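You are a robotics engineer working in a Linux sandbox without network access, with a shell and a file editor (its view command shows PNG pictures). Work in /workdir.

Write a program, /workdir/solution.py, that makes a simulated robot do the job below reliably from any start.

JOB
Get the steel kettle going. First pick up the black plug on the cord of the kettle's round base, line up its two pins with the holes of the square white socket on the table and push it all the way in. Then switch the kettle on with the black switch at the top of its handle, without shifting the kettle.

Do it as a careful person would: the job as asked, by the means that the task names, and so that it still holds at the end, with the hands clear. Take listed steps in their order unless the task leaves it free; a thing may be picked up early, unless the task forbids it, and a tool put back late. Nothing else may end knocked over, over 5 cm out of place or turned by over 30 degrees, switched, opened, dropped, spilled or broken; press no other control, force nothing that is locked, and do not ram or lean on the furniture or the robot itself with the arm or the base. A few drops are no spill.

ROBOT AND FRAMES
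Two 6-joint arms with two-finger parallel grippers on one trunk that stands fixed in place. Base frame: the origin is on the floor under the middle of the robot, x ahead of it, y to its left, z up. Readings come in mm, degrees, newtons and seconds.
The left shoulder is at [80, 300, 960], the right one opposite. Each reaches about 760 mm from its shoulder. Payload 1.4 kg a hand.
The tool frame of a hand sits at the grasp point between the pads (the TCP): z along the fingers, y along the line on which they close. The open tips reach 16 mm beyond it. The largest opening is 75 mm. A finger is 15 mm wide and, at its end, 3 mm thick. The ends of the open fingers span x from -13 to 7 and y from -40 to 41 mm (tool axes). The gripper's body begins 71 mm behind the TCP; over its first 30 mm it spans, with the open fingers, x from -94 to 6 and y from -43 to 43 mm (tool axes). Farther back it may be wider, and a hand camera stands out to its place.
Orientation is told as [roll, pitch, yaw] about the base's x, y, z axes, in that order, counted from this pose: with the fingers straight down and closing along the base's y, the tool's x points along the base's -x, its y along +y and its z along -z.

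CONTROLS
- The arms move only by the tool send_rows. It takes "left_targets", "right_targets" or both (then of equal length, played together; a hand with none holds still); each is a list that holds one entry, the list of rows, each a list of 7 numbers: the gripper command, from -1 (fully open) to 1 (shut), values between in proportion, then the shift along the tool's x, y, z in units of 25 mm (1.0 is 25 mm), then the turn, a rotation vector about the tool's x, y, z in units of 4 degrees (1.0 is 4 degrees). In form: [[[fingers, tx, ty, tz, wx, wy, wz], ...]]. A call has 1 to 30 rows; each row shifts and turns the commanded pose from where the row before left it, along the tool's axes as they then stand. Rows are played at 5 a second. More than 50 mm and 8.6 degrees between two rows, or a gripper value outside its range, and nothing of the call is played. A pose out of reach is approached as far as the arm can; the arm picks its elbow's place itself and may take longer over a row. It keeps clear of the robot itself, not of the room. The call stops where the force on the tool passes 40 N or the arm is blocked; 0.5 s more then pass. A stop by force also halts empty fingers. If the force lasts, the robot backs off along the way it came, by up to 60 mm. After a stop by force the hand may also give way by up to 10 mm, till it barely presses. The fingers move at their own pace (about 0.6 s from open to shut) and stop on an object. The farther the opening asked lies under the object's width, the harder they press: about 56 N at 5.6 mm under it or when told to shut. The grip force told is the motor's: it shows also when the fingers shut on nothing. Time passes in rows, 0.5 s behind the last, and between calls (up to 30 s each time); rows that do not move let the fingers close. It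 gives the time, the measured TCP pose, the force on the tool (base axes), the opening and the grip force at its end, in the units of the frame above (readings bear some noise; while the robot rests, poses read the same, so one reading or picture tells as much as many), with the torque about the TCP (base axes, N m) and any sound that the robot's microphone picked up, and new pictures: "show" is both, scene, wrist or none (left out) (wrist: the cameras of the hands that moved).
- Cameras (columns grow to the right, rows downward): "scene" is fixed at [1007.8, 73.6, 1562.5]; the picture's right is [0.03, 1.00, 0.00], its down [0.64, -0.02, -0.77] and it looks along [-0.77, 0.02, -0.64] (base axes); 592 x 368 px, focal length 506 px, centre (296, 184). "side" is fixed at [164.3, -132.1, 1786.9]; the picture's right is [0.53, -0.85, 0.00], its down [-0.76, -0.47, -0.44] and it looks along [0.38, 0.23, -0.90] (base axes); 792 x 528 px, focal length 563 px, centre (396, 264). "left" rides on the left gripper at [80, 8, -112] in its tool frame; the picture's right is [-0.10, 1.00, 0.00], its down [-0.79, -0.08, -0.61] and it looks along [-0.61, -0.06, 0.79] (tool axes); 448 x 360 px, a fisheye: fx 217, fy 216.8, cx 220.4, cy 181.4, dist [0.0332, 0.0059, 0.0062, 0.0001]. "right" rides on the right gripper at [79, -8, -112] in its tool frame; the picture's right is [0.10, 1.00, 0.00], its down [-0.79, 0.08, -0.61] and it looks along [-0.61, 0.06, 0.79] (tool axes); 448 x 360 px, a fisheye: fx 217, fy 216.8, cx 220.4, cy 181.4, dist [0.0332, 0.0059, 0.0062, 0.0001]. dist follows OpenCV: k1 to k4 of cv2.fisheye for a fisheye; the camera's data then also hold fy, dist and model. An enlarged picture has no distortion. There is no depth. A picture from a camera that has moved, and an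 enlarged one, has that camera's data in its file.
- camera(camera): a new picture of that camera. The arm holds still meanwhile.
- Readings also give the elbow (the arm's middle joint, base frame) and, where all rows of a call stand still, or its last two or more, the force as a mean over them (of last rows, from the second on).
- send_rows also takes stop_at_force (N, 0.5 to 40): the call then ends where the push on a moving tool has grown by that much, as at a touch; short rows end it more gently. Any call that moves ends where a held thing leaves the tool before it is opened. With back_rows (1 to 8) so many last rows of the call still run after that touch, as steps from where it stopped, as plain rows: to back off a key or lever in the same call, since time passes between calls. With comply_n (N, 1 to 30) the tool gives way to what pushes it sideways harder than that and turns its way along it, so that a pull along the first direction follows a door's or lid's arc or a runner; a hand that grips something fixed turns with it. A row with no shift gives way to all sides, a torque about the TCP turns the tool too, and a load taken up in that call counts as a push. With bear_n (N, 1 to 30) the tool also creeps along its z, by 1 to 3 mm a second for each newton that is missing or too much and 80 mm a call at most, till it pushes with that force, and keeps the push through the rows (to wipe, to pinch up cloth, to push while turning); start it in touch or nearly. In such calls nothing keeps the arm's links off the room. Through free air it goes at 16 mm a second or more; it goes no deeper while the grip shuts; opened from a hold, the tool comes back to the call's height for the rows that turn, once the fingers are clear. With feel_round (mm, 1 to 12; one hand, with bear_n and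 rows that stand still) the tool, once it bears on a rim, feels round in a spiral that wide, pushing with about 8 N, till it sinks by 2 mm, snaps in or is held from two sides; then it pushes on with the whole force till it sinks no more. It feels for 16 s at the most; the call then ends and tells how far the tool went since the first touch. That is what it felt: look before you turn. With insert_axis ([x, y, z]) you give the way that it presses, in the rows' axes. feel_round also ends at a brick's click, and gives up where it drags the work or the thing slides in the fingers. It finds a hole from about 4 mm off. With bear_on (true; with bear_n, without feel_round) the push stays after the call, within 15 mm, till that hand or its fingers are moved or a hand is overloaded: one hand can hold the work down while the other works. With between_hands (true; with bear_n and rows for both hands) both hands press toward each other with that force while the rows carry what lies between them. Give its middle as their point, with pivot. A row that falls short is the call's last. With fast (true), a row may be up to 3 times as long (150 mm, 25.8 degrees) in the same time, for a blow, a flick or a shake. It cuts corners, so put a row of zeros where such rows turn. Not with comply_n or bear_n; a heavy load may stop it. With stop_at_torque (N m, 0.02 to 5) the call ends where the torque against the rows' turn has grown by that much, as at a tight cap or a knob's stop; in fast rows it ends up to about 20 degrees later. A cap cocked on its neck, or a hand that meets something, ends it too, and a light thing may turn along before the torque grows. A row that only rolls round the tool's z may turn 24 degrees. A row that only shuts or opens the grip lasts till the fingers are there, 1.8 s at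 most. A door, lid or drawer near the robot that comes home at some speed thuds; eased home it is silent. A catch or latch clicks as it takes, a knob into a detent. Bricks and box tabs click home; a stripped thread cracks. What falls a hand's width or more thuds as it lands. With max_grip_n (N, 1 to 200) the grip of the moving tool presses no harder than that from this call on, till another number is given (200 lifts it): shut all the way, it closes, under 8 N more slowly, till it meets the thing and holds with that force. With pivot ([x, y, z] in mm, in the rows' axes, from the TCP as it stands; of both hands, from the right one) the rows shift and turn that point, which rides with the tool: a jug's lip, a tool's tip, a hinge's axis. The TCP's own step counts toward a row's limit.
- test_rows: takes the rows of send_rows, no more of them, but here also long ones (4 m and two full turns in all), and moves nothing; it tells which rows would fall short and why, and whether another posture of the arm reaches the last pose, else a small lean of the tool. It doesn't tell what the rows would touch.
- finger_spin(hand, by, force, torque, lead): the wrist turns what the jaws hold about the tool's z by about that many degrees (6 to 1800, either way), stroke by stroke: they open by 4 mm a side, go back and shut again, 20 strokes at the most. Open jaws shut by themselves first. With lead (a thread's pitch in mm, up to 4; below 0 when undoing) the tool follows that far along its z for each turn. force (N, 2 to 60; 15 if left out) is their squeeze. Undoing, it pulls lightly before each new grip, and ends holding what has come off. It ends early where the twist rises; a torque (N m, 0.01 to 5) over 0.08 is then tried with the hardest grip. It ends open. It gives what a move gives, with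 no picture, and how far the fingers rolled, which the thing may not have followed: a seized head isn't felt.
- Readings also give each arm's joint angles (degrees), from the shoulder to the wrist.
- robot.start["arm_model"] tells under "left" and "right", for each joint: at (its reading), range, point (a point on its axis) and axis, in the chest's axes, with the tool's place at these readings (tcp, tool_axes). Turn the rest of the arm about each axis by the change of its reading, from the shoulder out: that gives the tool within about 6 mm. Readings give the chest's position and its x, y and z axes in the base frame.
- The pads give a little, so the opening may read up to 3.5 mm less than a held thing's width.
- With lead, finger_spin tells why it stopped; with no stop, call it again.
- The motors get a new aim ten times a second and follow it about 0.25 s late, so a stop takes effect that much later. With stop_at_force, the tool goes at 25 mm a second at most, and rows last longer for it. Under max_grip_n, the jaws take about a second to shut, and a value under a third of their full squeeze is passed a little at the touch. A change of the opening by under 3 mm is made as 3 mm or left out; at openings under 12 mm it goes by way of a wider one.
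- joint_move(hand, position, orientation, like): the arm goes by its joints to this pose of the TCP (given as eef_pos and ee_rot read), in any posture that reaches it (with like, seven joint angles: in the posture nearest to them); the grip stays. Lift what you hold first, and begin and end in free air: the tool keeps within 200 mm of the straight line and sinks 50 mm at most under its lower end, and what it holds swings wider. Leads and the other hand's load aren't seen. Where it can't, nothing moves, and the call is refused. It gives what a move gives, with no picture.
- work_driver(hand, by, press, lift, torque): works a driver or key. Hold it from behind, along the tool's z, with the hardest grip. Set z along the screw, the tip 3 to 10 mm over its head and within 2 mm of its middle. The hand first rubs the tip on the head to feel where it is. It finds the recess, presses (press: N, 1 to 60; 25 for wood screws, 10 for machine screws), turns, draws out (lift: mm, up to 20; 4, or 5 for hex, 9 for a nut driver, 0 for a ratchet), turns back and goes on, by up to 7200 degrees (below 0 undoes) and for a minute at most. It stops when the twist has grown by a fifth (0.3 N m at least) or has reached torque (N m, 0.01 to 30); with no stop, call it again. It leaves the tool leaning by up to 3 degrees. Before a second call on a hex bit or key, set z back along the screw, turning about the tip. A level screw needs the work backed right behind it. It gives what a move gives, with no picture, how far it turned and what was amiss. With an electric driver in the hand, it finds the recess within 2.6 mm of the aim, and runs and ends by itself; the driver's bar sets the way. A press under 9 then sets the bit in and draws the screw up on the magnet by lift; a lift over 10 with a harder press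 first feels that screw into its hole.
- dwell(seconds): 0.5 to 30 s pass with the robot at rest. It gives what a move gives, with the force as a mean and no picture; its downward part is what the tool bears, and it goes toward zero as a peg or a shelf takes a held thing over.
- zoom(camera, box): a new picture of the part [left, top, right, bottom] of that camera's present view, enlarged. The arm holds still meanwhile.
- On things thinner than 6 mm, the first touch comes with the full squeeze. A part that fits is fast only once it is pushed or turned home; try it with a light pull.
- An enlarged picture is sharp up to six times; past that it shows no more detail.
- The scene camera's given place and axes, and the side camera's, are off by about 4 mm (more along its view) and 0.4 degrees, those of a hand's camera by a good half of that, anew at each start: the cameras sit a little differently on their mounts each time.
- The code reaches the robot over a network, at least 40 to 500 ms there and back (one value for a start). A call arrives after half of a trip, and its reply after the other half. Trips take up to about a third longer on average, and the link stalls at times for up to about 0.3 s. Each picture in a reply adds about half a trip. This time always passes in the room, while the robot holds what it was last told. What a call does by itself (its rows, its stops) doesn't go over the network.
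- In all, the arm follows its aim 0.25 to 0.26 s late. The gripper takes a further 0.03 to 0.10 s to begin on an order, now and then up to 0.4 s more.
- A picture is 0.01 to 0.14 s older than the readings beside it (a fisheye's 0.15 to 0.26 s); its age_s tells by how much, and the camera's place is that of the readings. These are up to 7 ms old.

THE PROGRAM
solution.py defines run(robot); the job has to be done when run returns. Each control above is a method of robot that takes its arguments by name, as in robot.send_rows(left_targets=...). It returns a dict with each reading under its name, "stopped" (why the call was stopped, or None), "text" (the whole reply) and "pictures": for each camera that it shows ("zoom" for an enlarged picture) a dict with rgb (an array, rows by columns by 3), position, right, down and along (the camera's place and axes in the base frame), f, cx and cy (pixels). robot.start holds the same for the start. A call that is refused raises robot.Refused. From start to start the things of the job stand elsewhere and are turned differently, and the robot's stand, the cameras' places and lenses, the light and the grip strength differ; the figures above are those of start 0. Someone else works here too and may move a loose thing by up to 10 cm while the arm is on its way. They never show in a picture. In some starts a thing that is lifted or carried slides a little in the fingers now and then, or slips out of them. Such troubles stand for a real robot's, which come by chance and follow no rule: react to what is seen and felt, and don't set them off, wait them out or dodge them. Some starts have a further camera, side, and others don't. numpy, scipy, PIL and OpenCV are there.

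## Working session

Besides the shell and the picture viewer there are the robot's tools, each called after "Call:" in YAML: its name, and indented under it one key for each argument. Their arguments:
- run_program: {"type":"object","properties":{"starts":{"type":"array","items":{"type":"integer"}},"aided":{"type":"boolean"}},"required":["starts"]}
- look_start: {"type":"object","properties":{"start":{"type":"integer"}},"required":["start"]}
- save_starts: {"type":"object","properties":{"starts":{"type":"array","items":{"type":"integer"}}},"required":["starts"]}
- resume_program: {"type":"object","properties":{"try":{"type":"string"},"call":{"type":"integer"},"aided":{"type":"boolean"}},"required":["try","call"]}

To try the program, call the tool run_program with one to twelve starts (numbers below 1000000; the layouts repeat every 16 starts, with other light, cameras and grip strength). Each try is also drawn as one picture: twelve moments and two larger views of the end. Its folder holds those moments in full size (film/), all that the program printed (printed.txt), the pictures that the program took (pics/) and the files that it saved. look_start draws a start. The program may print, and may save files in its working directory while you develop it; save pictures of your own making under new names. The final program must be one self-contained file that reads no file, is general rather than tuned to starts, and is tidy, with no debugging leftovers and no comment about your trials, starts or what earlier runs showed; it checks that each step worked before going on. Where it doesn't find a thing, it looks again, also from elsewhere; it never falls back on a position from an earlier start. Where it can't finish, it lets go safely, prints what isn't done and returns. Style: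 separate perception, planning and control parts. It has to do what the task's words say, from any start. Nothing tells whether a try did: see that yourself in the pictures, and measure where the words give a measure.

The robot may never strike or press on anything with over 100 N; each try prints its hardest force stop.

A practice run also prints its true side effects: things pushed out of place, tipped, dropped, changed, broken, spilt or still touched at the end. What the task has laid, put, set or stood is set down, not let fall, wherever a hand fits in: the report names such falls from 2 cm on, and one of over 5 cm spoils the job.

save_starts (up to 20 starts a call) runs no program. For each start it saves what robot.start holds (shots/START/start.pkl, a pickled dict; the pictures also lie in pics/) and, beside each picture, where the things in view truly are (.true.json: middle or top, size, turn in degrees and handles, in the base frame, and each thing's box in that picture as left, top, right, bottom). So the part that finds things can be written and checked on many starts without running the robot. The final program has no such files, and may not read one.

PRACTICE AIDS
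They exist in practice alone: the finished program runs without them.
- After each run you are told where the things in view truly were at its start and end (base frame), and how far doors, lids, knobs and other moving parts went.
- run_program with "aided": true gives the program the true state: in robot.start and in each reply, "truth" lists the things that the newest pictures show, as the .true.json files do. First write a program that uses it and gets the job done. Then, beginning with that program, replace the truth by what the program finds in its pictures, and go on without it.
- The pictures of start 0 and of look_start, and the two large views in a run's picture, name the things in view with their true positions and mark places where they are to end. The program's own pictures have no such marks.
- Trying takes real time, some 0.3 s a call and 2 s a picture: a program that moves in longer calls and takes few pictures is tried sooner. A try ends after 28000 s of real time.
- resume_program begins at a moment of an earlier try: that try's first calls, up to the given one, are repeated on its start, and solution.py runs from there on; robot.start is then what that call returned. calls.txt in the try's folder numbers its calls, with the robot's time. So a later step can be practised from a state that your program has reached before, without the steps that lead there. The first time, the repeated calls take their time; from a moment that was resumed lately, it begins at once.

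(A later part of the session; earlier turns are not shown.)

```bash
cd /workdir/dev && cat src/10_geometry.py src/20_view.py src/22_socket.py src/24_calib.py
```

```text
"""Plug the kettle's cord into the table socket, then press the kettle's switch.

Lengths are in mm, angles in degrees, poses are 4x4 matrices in the base frame.
The file has five parts: geometry, perception, planning, control and the job itself.
"""
import collections
import contextlib
import itertools

import cv2
import numpy as np
from scipy import ndimage
from scipy.optimize import least_squares
from scipy.spatial.transform import Rotation

# ======================================================================================
# Geometry
# ======================================================================================

UP = np.array([0.0, 0.0, 1.0])
FINGERS_DOWN = np.diag([-1.0, 1.0, -1.0])


def pose(rotation=np.eye(3), position=(0, 0, 0)):
    T = np.eye(4)
    T[:3, :3], T[:3, 3] = rotation, position
    return T


def inverse(T):
    return pose(T[:3, :3].T, -T[:3, :3].T @ T[:3, 3])


def apply(T, points):
    return np.asarray(points, float) @ T[:3, :3].T + T[:3, 3]


def shifted(T, by):
    return pose(T[:3, :3], T[:3, 3] + by)


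def turn(vector):
    return Rotation.from_rotvec(vector, degrees=True).as_matrix()


def turn_vector(rotation):
    return Rotation.from_matrix(rotation).as_rotvec(degrees=True)


def motion(six):
    """The pose of a shift (first three numbers) and a rotation vector (last three)."""
    return pose(turn(six[3:6]), six[:3])


def motion_vector(T):
    return np.r_[T[:3, 3], turn_vector(T[:3, :3])]


def unit(vectors):
    return vectors / (np.linalg.norm(vectors, axis=-1, keepdims=True) + 1e-12)


def heading(vector):
    return np.degrees(np.arctan2(vector[1], vector[0]))


def direction(angle):
    a = np.radians(angle)
    return np.stack([np.cos(a), np.sin(a), np.zeros_like(a)], -1)


def wrap(angle):
    return (angle + 180) % 360 - 180


def angle_between(a, b):
    return np.degrees(np.arccos(np.clip(unit(a) @ unit(b), -1, 1)))


def hand_pose(position, yaw, lean, sideways=0):
    """Fingers pointing down, leaned forward by lean, the hand facing yaw."""
    R = Rotation.from_euler("xyz", [sideways, -lean, yaw], degrees=True).as_matrix()
    return pose(R @ FINGERS_DOWN, position)


class Kinematics:
    """Forward and inverse kinematics of one arm, built from the robot's arm model."""

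    HOME = np.array([0.0, 0, 90, 90, 90, 0])  # upper arm upright, fingers straight down

    def __init__(self, start, side):
        model = start["arm_model"][side]
        real = [i for i, axis in enumerate(model["axis"]) if any(axis)]
        T = pose(np.array(start["chest axes"]).T, start["chest position"])
        points, axes = [], []
        for i, home in zip(real, self.HOME):
            point, axis = np.array(model["point"][i]), np.array(model["axis"][i])
            points.append(apply(T, point))
            axes.append(np.round(T[:3, :3] @ axis))
            R = turn(axis * (home - model["at"][i]))
            T = T @ pose(R, point - R @ point)
        self.points, self.axes = np.array(points), np.array(axes)
        self.limits = np.array(model["range"])[real]
        self.home_tool = pose(FINGERS_DOWN, apply(T, model["tcp"]))
        self.home_wrist = np.r_[self.points[5, :2], self.points[4, 2]]
        fore = self.points[3] - self.points[2]
        self.straight_elbow = self.HOME[2] - np.degrees(np.arctan2(fore[0], fore[2]))
        self.offsets = np.zeros(6)  # true joint angles less their readings; the limits hold for the readings

    def links(self, q):
        """How each of the six links has moved from HOME; q may be a stack of postures."""
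        q = np.radians(q - self.HOME)
        T, moved = np.eye(4), []
        for i, (point, axis) in enumerate(zip(self.points, self.axes)):
            K = np.cross(np.eye(3), axis)
            a = q[..., i, None, None]
            R = np.eye(3) + np.sin(a) * K + (1 - np.cos(a)) * K @ K
            step = np.zeros(q.shape[:-1] + (4, 4))
            step[..., :3, :3], step[..., :3, 3], step[..., 3, 3] = R, point - R @ point, 1
            T = T @ step
            moved.append(T)
        return moved

    def tool(self, q):
        return self.links(q)[-1] @ self.home_tool

    def jacobian(self, q, point):
        """Shift (mm) of a point on the tool, and the tool's turn, per radian of each joint."""
        columns = []
        for T, origin, axis in zip(self.links(q), self.points, self.axes):
            axis = T[:3, :3] @ axis
            columns.append(np.r_[np.cross(axis, point - apply(T, origin)), axis])
        return np.array(columns).T

    def joints(self, T, margin=0.0):
        """The elbow-up posture for a tool pose; None if it isn't margin inside the limits."""
        base, shoulder, elbow, hinge = self.points[:4]
        wrist = apply(T @ inverse(self.home_tool), self.home_wrist) - base
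        swing = heading(wrist)
        unswing = turn(-swing * UP)
        rest = Rotation.from_matrix(unswing @ T[:3, :3] @ FINGERS_DOWN)
        pitch, tilt, roll = rest.as_euler("YXZ", degrees=True)
        reach = unswing @ wrist + base - shoulder - turn([0, pitch, 0]) @ (self.home_wrist - hinge)
        upper, fore = elbow - shoulder, hinge - elbow
        a, b, c = (np.hypot(v[0], v[2]) for v in (upper, fore, reach))
        if not abs(a - b) < c < a + b:
            return None
        lift = np.degrees(np.arctan2(reach[0], reach[2]) - np.arccos((a * a + c * c - b * b) / (2 * a * c)))
        bend = np.degrees(np.arccos((c * c - a * a - b * b) / (2 * a * b)) - np.arctan2(fore[0], fore[2]))
        q = self.HOME + np.array([swing, lift, bend, pitch - lift - bend, tilt, roll]) * self.axes.sum(1)
        return q if self.room(q) >= margin else None

    def room(self, q):
        """Degrees left to the nearest joint limit, or to the end of the reach, where a degree buys little."""
        q = q - self.offsets
        return min(np.min(q - self.limits[:, 0]), np.min(self.limits[:, 1] - q), (q[2] - self.straight_elbow - 8) / 2.5)

    def within_limits(self, joints):
        """The nearest readings that keep off the limits, and off a straight elbow, which could flip over."""
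        bend = max(self.straight_elbow + 12 - joints[2], 0)
        bent = joints + bend * np.array([0, -0.5, 1, -0.5, 0, 0])
        return np.clip(bent, self.limits[:, 0] + 1, self.limits[:, 1] - 1)


# ======================================================================================
# Perception
# ======================================================================================

class View:
    """A picture with its lens and the camera's pose (x right, y down, z along the view)."""

    def __init__(self, picture):
        self.rgb = picture["rgb"]
        self.size = np.array(self.rgb.shape[1::-1])
        self.focal = np.array([picture["f"], picture.get("fy", picture["f"])])
        self.centre = np.array([picture["cx"], picture["cy"]])
        self.fisheye = picture["dist"] if picture.get("model") == "fisheye" else None
        axes = np.c_[picture["right"], picture["down"], picture["along"]]
        self.pose = pose(Rotation.from_matrix(axes).as_matrix(), picture["position"])
        self.joints = None  # the arm's joint readings, for a hand camera

    @property
    def position(self):
        return self.pose[:3, 3]

    def project(self, points, camera=None):
        local = apply(inverse(self.pose if camera is None else camera), points)
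        across, depth = local[..., :2], local[..., 2:]
        if self.fisheye is None:
            return self.centre + self.focal * across / np.maximum(depth, 1e-3)
        angle = np.arctan2(np.linalg.norm(across, axis=-1, keepdims=True), depth)
        radius = angle * np.polyval([*self.fisheye[::-1], 1], angle ** 2)
        return self.centre + self.focal * unit(across) * radius

    def rays(self, pixels):
        flat = (np.asarray(pixels, float) - self.centre) / self.focal
        radius = np.linalg.norm(flat, axis=-1, keepdims=True)
        if self.fisheye is None:
            angle = np.arctan(radius)
        else:
            angles = np.linspace(0, 1.7, 400)
            angle = np.interp(radius, angles * np.polyval([*self.fisheye[::-1], 1], angles ** 2), angles)
        return np.concatenate([unit(flat) * np.sin(angle), np.cos(angle)], -1) @ self.pose[:3, :3].T

    def on_level(self, pixels, height):
        """Where the rays of these pixels meet a level plane."""
        rays = self.rays(pixels)
        return self.position + rays * (height - self.position[2]) / np.minimum(rays[..., 2:], -1e-3)

    def shows(self, pixels, border=1):
        inside = ((pixels > border) & (pixels < self.size - border)).all(-1)
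        if self.fisheye is not None:
            inside &= np.linalg.norm((pixels - self.centre) / self.focal, axis=-1) < 1.1
        return inside

    def scale(self, point):
        """Pixels per mm at a point."""
        return self.focal[0] / np.linalg.norm(point - self.position)

    def grey(self, blur):
        return cv2.GaussianBlur(self.rgb.astype(np.float32).mean(2), (0, 0), blur)

    def tones(self, blur):
        """Brightness and two tints; the tints part a black thing from dark wood."""
        red, green, blue = cv2.split(cv2.GaussianBlur(self.rgb.astype(np.float32), (0, 0), blur))
        return np.dstack([(red + green + blue) / 3 + 15, 1.5 * (red - green), 1.5 * (green - blue)])


class Edges:
    """The edges of a view, with faint ones counting nearly as much as strong ones."""

    def __init__(self, view, blur, smear, faint):
        tones = view.tones(blur)
        down, right = np.gradient(tones, axis=(0, 1))
        steps = ((right + 1j * down) ** 2).sum(2) * 2 * np.pi * (blur / tones[..., 0]) ** 2
        strongest = ndimage.maximum_filter(np.abs(steps), int(2 * blur) | 1)
        self.view = view
        self.field = ndimage.gaussian_filter((steps / (strongest + faint ** 2)).astype(np.complex64), smear)

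    def support(self, pixels, normals):
        """Near 1 where an edge has the given normal, near -1 where one runs across, else 0."""
        column, row = np.moveaxis(np.clip(pixels, 0, self.view.size - 1).astype(int), -1, 0)
        return (self.field[row, column] * (normals[..., 0] - 1j * normals[..., 1]) ** 2).real * self.view.shows(pixels)


def sample(image, pixels):
    """Bilinear values of an image, with one or more channels, at pixel positions."""
    at = [pixels[..., 1] - 0.5, pixels[..., 0] - 0.5]
    if image.ndim == 2:
        return ndimage.map_coordinates(image, at, order=1, mode="nearest")
    return np.stack([sample(image[..., c], pixels) for c in range(image.shape[2])], -1)


def rounded_box(half, radius, middle=(0, 0, 0), steps=5):
    """Points on the corners of a box with rounded edges; their hull is the box."""
    a, b = (g.ravel() for g in np.meshgrid(*[np.linspace(0, np.pi / 2, steps)] * 2))
    octant = np.c_[np.cos(a) * np.cos(b), np.sin(a) * np.cos(b), np.sin(b)]
    corner = np.array(half) - radius + radius * np.unique(octant.round(6), axis=0)
    return np.concatenate([corner * s for s in itertools.product((-1, 1), repeat=3)]) + middle


def circle(radius, count, height=0.0):
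    return radius * direction(np.arange(count) * 360 / count) + height * UP


def level_grid(half, step):
    """A square of level shifts round the origin."""
    marks = np.arange(-(half // step), half // step + 1) * float(step)
    return np.array([(x, y, 0) for x in marks for y in marks])


def best_apart(points, scores, spacing, count):
    """The indices of the highest scores whose points lie at least spacing apart."""
    scores, chosen = scores.astype(float), []
    while len(chosen) < count and np.isfinite(scores).any():
        chosen.append(scores.argmax())
        scores[np.linalg.norm(points - points[chosen[-1]], axis=1) < spacing] = -np.inf
    return chosen


def hull(pixels):
    return cv2.convexHull(pixels.astype(np.float32), returnPoints=False).ravel()


def outside_hull(polygon, pixels):
    """Roughly how far pixels lie outside a convex polygon; below zero inside."""
    edges = unit(np.roll(polygon, -1, 0) - polygon)
    normals = np.c_[edges[:, 1], -edges[:, 0]]
    return (pixels @ normals.T - (polygon * normals).sum(1)).max(-1)


def outline(view, T, parts, spacing):
    """The silhouette of convex parts at pose T: model points and outward picture normals."""
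    pixels = [view.project(apply(T, part)) for part in parts]
    corners = [hull(p) for p in pixels]
    points, normals = [], []
    for k, (part, uv, i) in enumerate(zip(parts, pixels, corners)):
        j = np.roll(i, -1)
        edges = uv[j] - uv[i]
        run = np.r_[0, np.cumsum(np.linalg.norm(edges, axis=1))]
        at = np.arange(0, run[-1], max(spacing, run[-1] / 400))
        e = np.searchsorted(run[:-1], at, "right") - 1
        t = ((at - run[e]) / (run[e + 1] - run[e] + 1e-9))[:, None]
        free = np.ones(len(at), bool)
        for other in range(len(parts)):
            if other != k:
                free &= outside_hull(pixels[other][corners[other]], uv[i[e]] + t * edges[e]) > 1
        points.append((part[i[e]] * (1 - t) + part[j[e]] * t)[free])
        normals.append(unit(np.c_[edges[e, 1], -edges[e, 0]])[free])
    return np.concatenate(points), np.concatenate(normals)


def profiles(image, pixels, normals, reach):
    """Image values along the normals, in half pixels: the offsets and one row for each pixel."""
    offsets = np.arange(-round(2 * reach), round(2 * reach) + 1) / 2
    return offsets, sample(image, pixels[:, None] + offsets[None, :, None] * normals[:, None])


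def peaks(offsets, response):
    """The offset and height of each row's highest point, to a fraction of a step."""
    k = np.clip(response.argmax(1), 1, len(offsets) - 2)
    before, top, after = (response[np.arange(len(k)), k + d] for d in (-1, 0, 1))
    fraction = np.clip((after - before) / (2 * (2 * top - before - after) + 1e-9), -1, 1)
    return offsets[k] + fraction * (offsets[1] - offsets[0]), top


def adjust(T, residuals, tolerance, prior=None, rounds=3):
    """Robust least squares for a pose. residuals and prior map a pose to misfits."""
    nudges = [motion(0.01 * e) for e in np.eye(6)]

    def linearised(function):
        r = function(T)
        return r, np.array([function(T @ nudge) - r for nudge in nudges]).T / 0.01

    for _ in range(rounds):
        r, J = linearised(residuals)
        weight = 1 / (tolerance ** 2 + r ** 2)
        H, g = J.T @ (J * weight[:, None]) + 1e-4 * np.eye(6), J.T @ (weight * r)
        if prior is not None:
            r, J = linearised(prior)
            H, g = H + J.T @ J, g + J.T @ r
        T = T @ motion(-np.linalg.solve(H, g))
    return T


# ---- The socket. Its frame: origin between the holes, x through them, z up.

SOCKET_HEIGHT = 37.2
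SOCKET_PARTS = [rounded_box((42, 42, 5), 3, (0, 0, -5.2)), rounded_box((44, 44, 14), 3, (0, 0, -23.2))]
SOCKET_RING = circle(24.8, 60)
PIN_OFFSET = 9.5
HOLES = np.array([[PIN_OFFSET, 0, 0], [-PIN_OFFSET, 0, 0]])


def white_patches(view, places):
    """Those of the places where the view shows a white patch of about the socket's size, best first."""
    white = cv2.GaussianBlur(view.rgb.min(2).astype(np.float32), (0, 0), 1)
    places = places[view.shows(view.project(places), 8)]
    inner, outer = (sample(white, view.project(places[:, None] + circle(r, 16))) for r in (24, 85))
    scores = np.percentile(inner, 15, axis=1) - np.percentile(outer, 40, axis=1)
    return [places[i] for i in best_apart(places, scores, 70, 4) if scores[i] > 50]


def find_holes(view, size):
    """Dark spots about size pixels wide that lie on plain white: their middles and widths."""
    grey = view.grey(0.7)
    white = view.rgb.min(2).astype(np.float32)
    reach = int(2 * size) | 1
    ground = cv2.morphologyEx(grey, cv2.MORPH_CLOSE, np.ones((reach + 2, reach + 2)))
    labels, _ = ndimage.label((grey < 0.7 * ground) & (ground > 110))
    pad, spots = int(0.4 * size) + 4, []
    for number, (rows, columns) in enumerate(ndimage.find_objects(labels), 1):
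        top, left = max(rows.start - pad, 0), max(columns.start - pad, 0)
        window = np.s_[top:rows.stop + pad, left:columns.stop + pad]
        spot = labels[window] == number
        if not 0.08 * size ** 2 < spot.sum() < 3 * size ** 2:
            continue
        distance = ndimage.distance_transform_edt(~spot)
        rim = (distance > pad - 2) & (distance <= pad)
        level = np.median(grey[window][rim])
        if grey[window][rim].min() < 0.8 * level or np.median(white[window][rim]) < 0.85 * level:
            continue
        y, x = ndimage.center_of_mass(np.clip(0.9 * level - grey[window], 1e-6, None) * (distance < 2.5))
        spots.append((left + x + 0.5, top + y + 0.5, np.sqrt(spot.sum() * 4 / np.pi)))
    return np.array(spots).reshape(-1, 3)


def hole_pairs(view, size):
    """Pairs of like spots that stand as far apart as a socket's holes."""
    for a, b in itertools.combinations(find_holes(view, size), 2):
        if 0.7 < a[2] / b[2] < 1.43 and 1.8 < np.linalg.norm(a[:2] - b[:2]) / a[2] < 7:
            yield np.array([a[:2], b[:2]])


def fit_socket(view, T, reaches, holes=None, covers=()):
    """Fit the socket's outline, ring and holes, searching within reaches (mm) in turn.

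    covers are the corners of convex things in front of it. Returns the pose and the share of edges found.
    """
    grey, first = view.grey(1.0), T
    scale = view.scale(T[:3, 3])
    share = 0.0
    covers = [pixels[hull(pixels)] for pixels in map(view.project, covers)]
    for reach in np.maximum(np.array(reaches) * scale, 2.5):
        points, normals = outline(view, T, SOCKET_PARTS, 2 * scale)
        ring = view.project(apply(T, SOCKET_RING))
        along = np.roll(ring, -1, 0) - np.roll(ring, 1, 0)
        on_ring = np.arange(len(points) + len(ring)) >= len(points)
        points = np.r_[points, SOCKET_RING]
        normals = np.r_[normals, unit(np.c_[along[:, 1], -along[:, 0]])]
        pixels = view.project(apply(T, points))
        offsets, values = profiles(grey, pixels, normals, reach)
        line = 12 * ndimage.gaussian_filter1d(values, 2, axis=1, order=2, mode="nearest")
        offset, strength = peaks(offsets, np.where(on_ring[:, None], line, -np.gradient(values, axis=1)))
        seen = np.all([view.shows(pixels, 3)] + [outside_hull(cover, pixels) > scale for cover in covers], axis=0)
        good = seen & (strength > 1 + values.mean(1) / 80)
        if good.sum() < 30:
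            return first, 0.0
        points, normals, found = points[good], normals[good], (pixels + offset[:, None] * normals)[good]

        def residuals(S):
            r = ((view.project(apply(S, points)) - found) * normals).sum(1)
            if holes is None:
                return r
            return np.r_[r, np.tile((view.project(apply(S, HOLES)) - holes).ravel(), 8)]

        T = adjust(T, residuals, reach / 5, lambda S: motion_vector(inverse(first) @ S) / (20, 20, 20, 4, 4, 4))
        share = np.sum(np.abs(residuals(T)[:len(points)]) < 0.8) / seen.sum()
    return T, share


def measure_socket(view, guess, yaw_known=True):
    """The socket's pose as this view has it, from a guess some centimetres off; None if it isn't seen."""
    for holes in hole_pairs(view, 5.5 * view.scale(guess[:3, 3])):
        ends = view.on_level(holes, guess[2, 3])
        if (ends[0] - ends[1]) @ guess[:3, 0] < 0:
            holes, ends = holes[::-1], ends[::-1]
        nearer = 2 * PIN_OFFSET / np.linalg.norm(ends[0] - ends[1])
        middle = view.position + (ends.mean(0) - view.position) * nearer
        T = pose(turn(heading(ends[0] - ends[1]) * UP), middle)
        if not 0.5 < nearer < 2 or (yaw_known and angle_between(T[:3, 0], guess[:3, 0]) > 25):
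            continue
        T, share = fit_socket(view, T, (12, 8, 4, 2, 1, 1), holes)
        if share > 0.6 and angle_between(T[:3, 2], UP) < 15:
            return T
    return None


def refit_socket(view, guess, covers):
    """The socket's pose from a good guess, even with its holes hidden; None if it isn't there."""
    fits = []
    for shift in sorted(level_grid(15, 15), key=np.linalg.norm):
        T, _ = fit_socket(view, shifted(guess, view.pose[:3, :3] @ shift), (12, 8, 8, 4, 4, 2, 1, 1), None, covers)
        fits.append(fit_socket(view, T, (4, 2, 1, 1, 0.7), None, covers))
        if fits[-1][1] > 0.8:
            break
    T, share = max(fits, key=lambda fit: fit[1])
    print('   socket share', len(fits), round(share, 2), motion_vector(inverse(guess) @ T))  # DEV
    return T if share > 0.55 else None


class Calibration:
    """Joint offsets and the hand camera's seat, learned from sightings of the socket.

    The socket stands still and level, so all sightings have to agree on one level pose.
    """

    OFFSET_SPREAD = np.array([0.5, 3, 3, 4, 1.5, 1.5])
    SEAT_SPREAD = np.array([2.5, 2.5, 2.5, 0.3, 0.3, 0.3])
    JOINT_PLAY = np.array([0.13, 0.1, 0.15, 0.18, 0.15, 0.15])

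    def __init__(self, kinematics, mount):
        self.kinematics, self.read_mount, self.mount = kinematics, mount, mount
        self.sightings = []
        self.socket = None

    def true_joints(self, joints):
        return joints + self.kinematics.offsets

    def read_joints(self, posture):
        return posture - self.kinematics.offsets

    def camera(self, joints):
        return self.kinematics.tool(self.true_joints(joints)) @ self.mount

    def add(self, view, socket):
        """Take in the socket's pose as one view has it, and solve again."""
        seen = inverse(view.pose) @ socket
        J = self.kinematics.jacobian(self.true_joints(view.joints), socket[:3, 3])
        J[:3] = np.radians(J[:3])
        far = np.linalg.norm(seen[:3, 3]) / 200
        noise = np.diag([0.3 * far] * 3 + [0.06 * far] * 3) ** 2 + J @ np.diag(self.JOINT_PLAY ** 2) @ J.T
        self.sightings.append((view.joints, seen, np.linalg.inv(np.linalg.cholesky(noise))))
        first = socket if self.socket is None else self.socket
        joints, seen, whiten = (np.array(column) for column in zip(*self.sightings))

        def unpack(x):
            return (x[:6] * self.OFFSET_SPREAD, self.read_mount @ motion(x[6:12] * self.SEAT_SPREAD),
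                    pose(turn((heading(first[:3, 0]) + x[15]) * UP), first[:3, 3] + x[12:15]))

        def residuals(x):
            offsets, mount, level = unpack(x)
            each = self.kinematics.tool(joints + offsets) @ mount @ seen
            misfit = np.c_[each[:, :3, 3] - level[:3, 3], turn_vector(each[:, :3, :3] @ level[:3, :3].T)]
            return np.r_[np.einsum("nij,nj->ni", whiten, misfit).ravel(), x[:12]]

        self.kinematics.offsets, self.mount, self.socket = unpack(least_squares(residuals, np.zeros(16)).x)
```

```bash
cd /workdir/dev && cat src/26_kettle.py src/28_plug.py src/40_plan.py
```

```text
# ---- The kettle. Its frame: origin on the table under its axis, x toward the handle, z up.

KETTLE_HEIGHT = 210.0
KETTLE_PROFILE = ([0, 20, 90, 140, 170, 190, 210], [81, 78, 77, 70, 61, 52, 52])  # heights, radii
LID_HEIGHT, LID_RADIUS = 204.0, 47.0
SWITCH_MARK = np.array([99.5, 0, 209])  # the white I/O sign
SWITCH_TRAVEL = 6.5
PILOT_LAMP = np.array([62.0, 0, 205])


def lid_scores(view, places):
    """How much the view looks like a dark lid in a steel ring over each place on the table."""
    scale = view.scale(np.median(places, axis=0) + LID_HEIGHT * UP)
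    edges = Edges(view, max(scale, 1), 2.5 * scale, faint=0.25)
    ring = view.project(places[:, None] + circle(LID_RADIUS, 24, LID_HEIGHT))
    along = unit(np.roll(ring, -1, 1) - np.roll(ring, 1, 1))
    roundness = edges.support(ring, along[..., ::-1] * (1, -1)).mean(1)
    grey = view.grey(0.8) + 15
    steel = np.median(sample(ndimage.maximum_filter(grey, int(6 * scale) | 1), ring), axis=1)
    lid = np.percentile(sample(grey, view.project(places[:, None] + circle(28, 12, LID_HEIGHT))), 80, axis=1)
    return roundness * np.clip(steel / lid - 1, 0, 1)


def find_mark(view, places):
    """The pixel of the switch's white sign, looked for at these places; None if none of them shows it."""
    grey = view.grey(0.7) + 15
    inner, outer = (sample(grey, view.project(places[:, None] + pattern))
                    for pattern in (level_grid(2, 1), circle(6.5, 20)))
    scores = inner.mean(1) / np.percentile(outer, 85, axis=1) * view.shows(view.project(places), 8)
    best = scores.argmax()
    if scores[best] < 1.25 or np.median(outer[best]) > 135:
        return None
    pixels = view.project(places[best] + level_grid(5, 0.25))
    weights = np.maximum(sample(grey, pixels) - (inner[best].mean() + np.median(outer[best])) / 2, 0)
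    return weights @ pixels / weights.sum()


def triangulate(sightings):
    """The point nearest to the rays of (view, pixel) pairs, and how far the farthest ray passes it."""
    across = [np.eye(3) - np.outer(view.rays(pixel), view.rays(pixel)) for view, pixel in sightings]
    origins = [view.position for view, _ in sightings]
    point = np.linalg.solve(sum(across), sum(A @ o for A, o in zip(across, origins)))
    return point, max(np.linalg.norm(A @ (point - o)) for A, o in zip(across, origins))


def lamp_is_lit(view, kettle):
    """Whether the handle shows a bright spot with a red glow round it."""
    rgb = cv2.GaussianBlur(view.rgb.astype(np.float32), (0, 0), 1)
    colours = sample(rgb, view.project(apply(kettle, PILOT_LAMP + level_grid(11, 0.5))))
    bright = colours[:, 0] > 215
    red = colours[:, 0] > 1.25 * colours[:, 1:].max(1) + 12
    return bright.sum() > 40 and red.sum() > 15


# ---- The plug. Its frame: origin in the body's middle, x along the pins' line, pins down, cord toward -y.

PLUG_HALF = np.array([18.0, 20.0, 12.0])
PIN_LENGTH = 19.0
STANDING = PLUG_HALF[2] + PIN_LENGTH  # the height of the plug's middle when it stands on its pins
PIN_TIPS = HOLES - STANDING * UP
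PLUG_BODY = rounded_box(PLUG_HALF - 0.2, 6.1)  # blur eats a little into a dark thing's outline
PLUG_SLEEVE = np.r_[circle(5.4, 16, -20), circle(5.4, 16, -34)][:, [0, 2, 1]] + 2.4 * UP
PLUG_SHELL = [PLUG_BODY, PLUG_SLEEVE]
WHOLE_PLUG = PLUG_SHELL + [tip + np.r_[circle(2.3, 8), circle(2.3, 8, PIN_LENGTH)] for tip in PIN_TIPS]
GOOD_FIT, SURE_FIT, CLEAR_FIT = 0.75, 0.8, 0.85  # shares of the outline that lie on edges


def plug_turns(step, rolls, pitches):
    angles = list(itertools.product(rolls, pitches, range(0, 360, step)))
    return Rotation.from_euler("yxz", angles, degrees=True).as_matrix()


UPRIGHT = plug_turns(10, [0], [0])
TIPPED = plug_turns(15, range(-80, 90, 20), range(-60, 61, 20))  # the shell looks alike upside down


def silhouette_scores(edges, T, shifts):
    """How well the plug's silhouette lies on edges, for the pose T moved by each of the shifts."""
    view = edges.view
    points, normals = outline(view, T, PLUG_SHELL, 3 * view.scale(T[:3, 3]))
    return edges.support(view.project(apply(T, points) + shifts[:, None]), normals).mean(1)


def blackness(view, places):
    """1 where the view is dark and hardly tinted round a place, falling to 0 where it isn't."""
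    tones = np.median(sample(view.tones(2), view.project(places[..., None, :] + circle(8, 8))), axis=-2)
    bright, tint = tones[..., 0], np.linalg.norm(tones[..., 1:], axis=-1)
    return np.clip((190 - bright) / 40, 0, 1) * np.clip((0.6 - tint / bright) / 0.2, 0, 1)


def spot_plugs(view, cells, reach, turns):
    """For each cell and turn, the pose within a level reach that looks most like the plug: poses and scores."""
    scale = view.scale(cells.mean(0))
    edges, shifts = Edges(view, 0.7 * scale, 0.65 * scale, faint=0.04), level_grid(reach, 2)
    poses, best = [], []
    for cell, black in zip(cells, blackness(view, cells[:, None] + shifts)):
        for rotation in turns:
            scores = silhouette_scores(edges, pose(rotation, cell), shifts) * black
            poses.append(pose(rotation, cell + shifts[scores.argmax()]))
            best.append(scores.max())
    return np.array(poses), np.array(best)


def pose_spread(shifts, turns, axes=np.eye(3)):
    """How far a pose may be off along and about some axes: one motion vector for each."""
    return np.kron(np.eye(2), axes.T) * np.r_[shifts, turns][:, None]


class PlugFitter:
    """Fits the plug's silhouette in one enlarged view.

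    Only sharp edges count: grain, shadows and highlights are soft.
    """

    def __init__(self, view, near, parts):
        self.view, self.scale, self.parts = view, view.scale(near), parts
        self.tones = view.tones(max(0.22 * self.scale, 0.8))
        self.random = np.random.default_rng(0)

    def strips(self, T, reach):
        """Across each outline point: the offsets (mm), how edge-like each is, and the point's shift with the pose."""
        view, scale = self.view, self.scale
        points, normals = outline(view, T, self.parts, 1.6 * scale)
        pixels = view.project(apply(T, points))
        along = normals[:, ::-1] * (scale, -scale)
        rows = [profiles(self.tones, pixels + t * along, normals, reach * scale) for t in np.linspace(-1.5, 1.5, 5)]
        values = np.mean([row[1] for row in rows], axis=0)
        slope = 2 * scale * np.gradient(values, axis=1)
        slope -= ndimage.median_filter(slope, (1, int(5 * scale) | 1, 1), mode="mirror")
        steps = np.linalg.norm(slope, axis=-1) / values[..., :1].mean(1)
        strongest = ndimage.maximum_filter1d(steps, int(3 * scale) | 1, axis=1)
        edginess = steps ** 2 / (strongest ** 2 + 0.04 ** 2) * view.shows(pixels, 3)[:, None]
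        moves = [((view.project(apply(T @ motion(0.01 * e), points)) - pixels) * normals).sum(1) for e in np.eye(6)]
        return rows[0][0] / scale, edginess, np.array(moves) / (0.01 * scale)

    def fit(self, guess, spread):
        """The best pose within about a spread of a guess, and the share of its outline on edges."""
        mean, shape = np.zeros(6), np.eye(6)
        for reach, blurs in ((7, (0.9, 0.8, 0.7, 0.5)), (3, (0.5, 0.35, 0.25)), (2, (0.15, 0.1, 0.1))):
            centre = mean
            offsets, edginess, moves = self.strips(guess @ motion(centre @ spread), reach)
            step, moves = offsets[1] - offsets[0], spread @ moves
            for blur in blurs:
                widened = ndimage.maximum_filter1d(edginess, int(blur / step) | 1)
                table = ndimage.gaussian_filter1d(widened, blur / step)
                table[:, [0, -1]] = 0
                trials = self.random.multivariate_normal(mean, shape, 800)
                at = np.clip(np.rint(((trials - centre) @ moves - offsets[0]) / step), 0, len(offsets) - 1).astype(int)
                scores = table[np.arange(len(table)), at].mean(1) - 0.002 * (trials ** 2).sum(1)
                best = trials[np.argsort(-scores)[:30]]
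                mean, shape = best.mean(0), 1.5 * np.cov(best.T)
        T = guess @ motion(mean @ spread)
        offsets, edginess, _ = self.strips(T, 2)
        return T, edginess[:, np.abs(offsets) < 0.4].max(1).mean() - 0.002 * (mean ** 2).sum()

    def free_fit(self, guess):
        """The fit for a rough guess; its distance from the camera is least sure."""
        return self.fit(guess, pose_spread((2, 2, 6), (5, 5, 5), guess[:3, :3].T @ self.view.pose[:3, :3]))


def best_of(fits):
    return max(fits, key=lambda fit: fit[1])


def recognise_plug(view, place):
    """The pose that fits best for a plug near a place, standing or lying any way, and its score."""
    fitter = PlugFitter(view, place, WHOLE_PLUG)

    def likely(turns, count):
        poses, scores = spot_plugs(view, place[None], 20, turns)
        return poses[best_apart(poses[:, :3, :3].reshape(-1, 9), scores, 0.6, count)]

    standing = best_of(map(fitter.free_fit, likely(UPRIGHT, 6)))
    if standing[1] > CLEAR_FIT:
        return standing
    fits = sorted(map(fitter.free_fit, likely(TIPPED, 30)), key=lambda fit: -fit[1])
    lying = best_of(fitter.free_fit(T @ pose(turn([0, roll, 0]))) for T, _ in fits[:6] for roll in (-12, 0, 12, 180))
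    return lying if lying[1] > standing[1] + 0.03 else standing


def refit_plug(view, guesses, spread):
    """The fit for a plug near one of some poses, the likeliest first. It may have tipped about the spread's x."""
    fitter, fits = PlugFitter(view, guesses[0][:3, 3], PLUG_SHELL), []
    for guess in guesses:
        fits += [fitter.fit(guess @ motion(angle * unit(spread[3])), spread) for angle in (-16, -8, 0, 8, 16)]
        if best_of(fits)[1] > CLEAR_FIT:
            break
    return best_of(fits)


def fit_entered_plug(view, seat):
    """The fit for a plug whose pins are some way into the holes; seat is its pose when right in."""
    fitter, spread = PlugFitter(view, seat[:3, 3], PLUG_SHELL), pose_spread((0.5, 0.5, 2.5), (2, 2, 1.5))
    return best_of(fitter.fit(seat @ pose(position=proud * UP), spread) for proud in (0, 4, 9, 14))


# ======================================================================================
# Planning
# ======================================================================================

SHELF = (np.array([30.0, 0, 819]), np.array([124.0, 425, 33]))  # the trunk's shelf: middle, half size
GAZE = turn([25, 0, 0]) @ UP  # a line of sight of the hand camera that passes the fingers
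JOINT_MARGIN = 6.0  # degrees kept from the joint limits in free moves
WIDE_OPEN = 75.0
FINGER_TIP = 16.0  # how far the tips reach beyond the TCP
FINGER = np.array([[7.0, -70], [7, FINGER_TIP], [-5, FINGER_TIP], [-82, -70]])  # its outline in the tool's x and z


def finger_shapes(tool, opening):
    """The corners of the two fingers, which thicken toward their roots."""
    x, z = np.tile(FINGER, (2, 1)).T
    y = opening / 2 + np.r_[np.zeros(4), 3 + 0.35 * (FINGER_TIP - FINGER[:, 1])]
    return [apply(tool, np.c_[x, side * y, z]) for side in (-1, 1)]


def ball_row(a, b, radius, count):
    return np.c_[np.linspace(a, b, count), np.full(count, radius)]


def hand_balls(opening):
    """Balls (x, y, z, radius in the tool frame) round the gripper's body, camera and upper fingers."""
    balls = [ball_row((-44, 0, -110), (-44, 0, -190), 35, 4), ball_row((0, 0, -127), (65, 0, -127), 15, 4),
             [(88, 0, -124, 27), (-92, 0, -100, 24)]]
    for side in (-1, 1):
        y = side * opening / 2
        balls += [ball_row((-90, 28 * side, -80), (-5, 28 * side, -80), 20, 4),
                  ball_row((-72, y + 18 * side, -60), (-4, y + 18 * side, -60), 15, 5),
                  ball_row((-45, y + 9 * side, -36), (-3, y + 9 * side, -36), 13, 3)]
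    return np.concatenate(balls)


def finger_balls(opening):
    """Balls round the fingers' ends."""
    balls = []
    for side in (-1, 1):
        y = side * opening / 2
        balls += [(-3, y + 2 * side, 9, 7), (-12, y + 3 * side, -2, 8), (1, y + 3 * side, -2, 8),
                  (-22, y + 6 * side, -17, 11), (-2, y + 6 * side, -17, 11)]
    return np.array(balls, float)


def box_distance(points, middle, half):
    beyond = np.abs(points - middle) - half
    return np.linalg.norm(np.maximum(beyond, 0), axis=-1) + np.minimum(beyond.max(-1), 0)


def straight(kinematics, start, goal):
    """Postures along the straight way between two tool poses, or None if it leaves the reach."""
    step = motion_vector(inverse(start) @ goal)
    count = int(max(np.linalg.norm(step[:3]) / 15, np.linalg.norm(step[3:]) / 5)) + 1
    postures = []
    for k in range(count, 0, -1):
        postures.insert(0, kinematics.joints(start @ motion(step * k / count)))
        if postures[0] is None:
            return None
    return np.array(postures)


class Obstacles:
    """What the arm has to keep off: the trunk's shelf, the idle hand, the socket and the kettle."""

    def __init__(self, idle_hand):
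        self.boxes = [SHELF, (np.array(idle_hand) + (-10, 0, 190), np.array([110.0, 85, 210]))]
        self.socket = self.kettle = None

    @property
    def table(self):
        return self.socket[2, 3] - SOCKET_HEIGHT

    def open_place(self):
        """A place between the socket and the kettle, a little nearer to the robot."""
        between = (self.socket + self.kettle)[:3, 3] / 2
        return between - 75 * unit(between * (1, 1, 0))

    def distance(self, points):
        gaps = [box_distance(points, *box) for box in self.boxes]
        if self.socket is not None:
            gaps.append(box_distance(apply(inverse(self.socket), points), (0, 0, -19), (44, 44, 19)))
        if self.kettle is not None:
            gaps.append(self.kettle_distance(points))
        return np.min(gaps, axis=0)

    def kettle_distance(self, points):
        local = apply(inverse(self.kettle), points)
        out = np.hypot(local[..., 0], local[..., 1]) - np.interp(local[..., 2], *KETTLE_PROFILE)
        over = local[..., 2] - KETTLE_HEIGHT
        body = np.where(over > 0, np.hypot(np.maximum(out, 0), over), 0.95 * out)
        return np.min([body, box_distance(local, (90, 0, 128), (44, 17, 83)),
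                       box_distance(local, (-68, 0, 178), (23, 16, 22))], axis=0)


class Planner:
    """Collision checks and joint-space paths for one arm. Postures here are true joint angles."""

    def __init__(self, kinematics, obstacles):
        self.kinematics, self.obstacles = kinematics, obstacles
        self.floor = -np.inf  # free moves stay above this height, clear of things that aren't modelled
        _, shoulder, elbow, hinge = kinematics.points[:4]
        wrist = kinematics.home_wrist
        self.link_balls = {
            1: ball_row((shoulder + elbow) / 2, elbow, 42, 4),
            2: ball_row(elbow + 60 * UP, hinge, 42, 7),
            3: np.r_[ball_row(hinge, hinge + (45, 0, -25), 44, 2), ball_row(wrist, wrist + (72, 0, 0), 42, 3)]}

    def gaps(self, postures, opening, floor):
        """For each posture the least gap of the arm and hand, and that of the fingers' ends."""
        links = self.kinematics.links(np.atleast_2d(postures))
        tool = links[-1] @ self.kinematics.home_tool

        def gap(frames, balls):
            middles = np.einsum("nij,bj->nbi", frames[:, :3, :3], balls[:, :3]) + frames[:, None, :3, 3]
            return (np.minimum(self.obstacles.distance(middles), middles[..., 2] - floor) - balls[:, 3]).min(1)

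        arm = [gap(links[i], balls) for i, balls in self.link_balls.items()]
        return np.min(arm + [gap(tool, hand_balls(opening))], axis=0), gap(tool, finger_balls(opening))

    def clearance(self, postures, opening=75):
        return np.minimum(*self.gaps(postures, opening, self.floor))

    def passable(self, a, b, opening, gap):
        """Whether the straight joint move keeps the gap; near its ends it need only be as clear as they are."""
        count = int(np.abs(b - a).max() / 1.5) + 3
        clear = self.clearance(np.linspace(a, b, count), opening)
        steps = np.arange(count)
        return np.all(clear >= np.minimum(gap, np.minimum(clear[0] + steps, clear[-1] + steps[::-1]) - 2))

    def raised(self, q):
        """Postures above a posture, some of them leaned further to stay within reach."""
        T = self.kinematics.tool(q)
        outward = unit((T[:3, 3] - self.kinematics.points[0]) * (1, 1, 0))
        for height, (back, lean) in itertools.product((50, 120, 200, 290), ((0, 0), (0, 25), (70, 0))):
            R = turn(lean * np.cross(outward, UP)) @ T[:3, :3]
            above = self.kinematics.joints(pose(R, T[:3, 3] + height * UP - back * outward), JOINT_MARGIN)
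            if above is not None:
                yield above

    def path(self, start, goal, opening=75, gap=30):
        """The shortest clear chain of postures from start to goal, or None."""
        if self.passable(start, goal, opening, gap):
            return [start, goal]
        extra = [p for t in (0, 0.33, 0.67, 1) for p in self.raised(start + t * (goal - start))]
        nodes = [start, goal] + [p for p in extra if self.clearance(p, opening)[0] > gap]
        queue, done = [(0.0, [0])], set()
        while queue:
            queue.sort(key=lambda entry: entry[0] + self.effort(nodes[entry[1][-1]], goal))
            cost, chain = queue.pop(0)
            last = chain[-1]
            if last in done or (last and not self.passable(nodes[chain[-2]], nodes[last], opening, gap)):
                continue
            if last == 1:
                return [nodes[i] for i in chain]
            done.add(last)
            queue += [(cost + self.effort(nodes[last], nodes[i]) + 5, chain + [i])
                      for i in range(len(nodes)) if i not in done]
        return None

    def viewpoint(self, mount, point, distance, swing, lean, sideways=0):
        """A clear posture whose camera sees a point past the fingers, or None.

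        swing turns the hand away from the arm's own direction to the point.
        """
        yaw = heading(point - self.kinematics.points[0]) + swing
        R = hand_pose(point, yaw, lean, sideways)[:3, :3]
        camera = point - distance * R @ mount[:3, :3] @ GAZE
        q = self.kinematics.joints(pose(R, camera - R @ mount[:3, 3]), JOINT_MARGIN)
        if q is None or self.clearance(q)[0] < 25:
            return None
        sight = np.linspace(point + 40 * unit(camera - point), camera, 20)
        return q if self.obstacles.distance(sight).min() > 12 else None

    @staticmethod
    def effort(a, b):
        return np.linalg.norm((b - a) * (1.5, 1.5, 1, 0.6, 0.6, 0.4))
```

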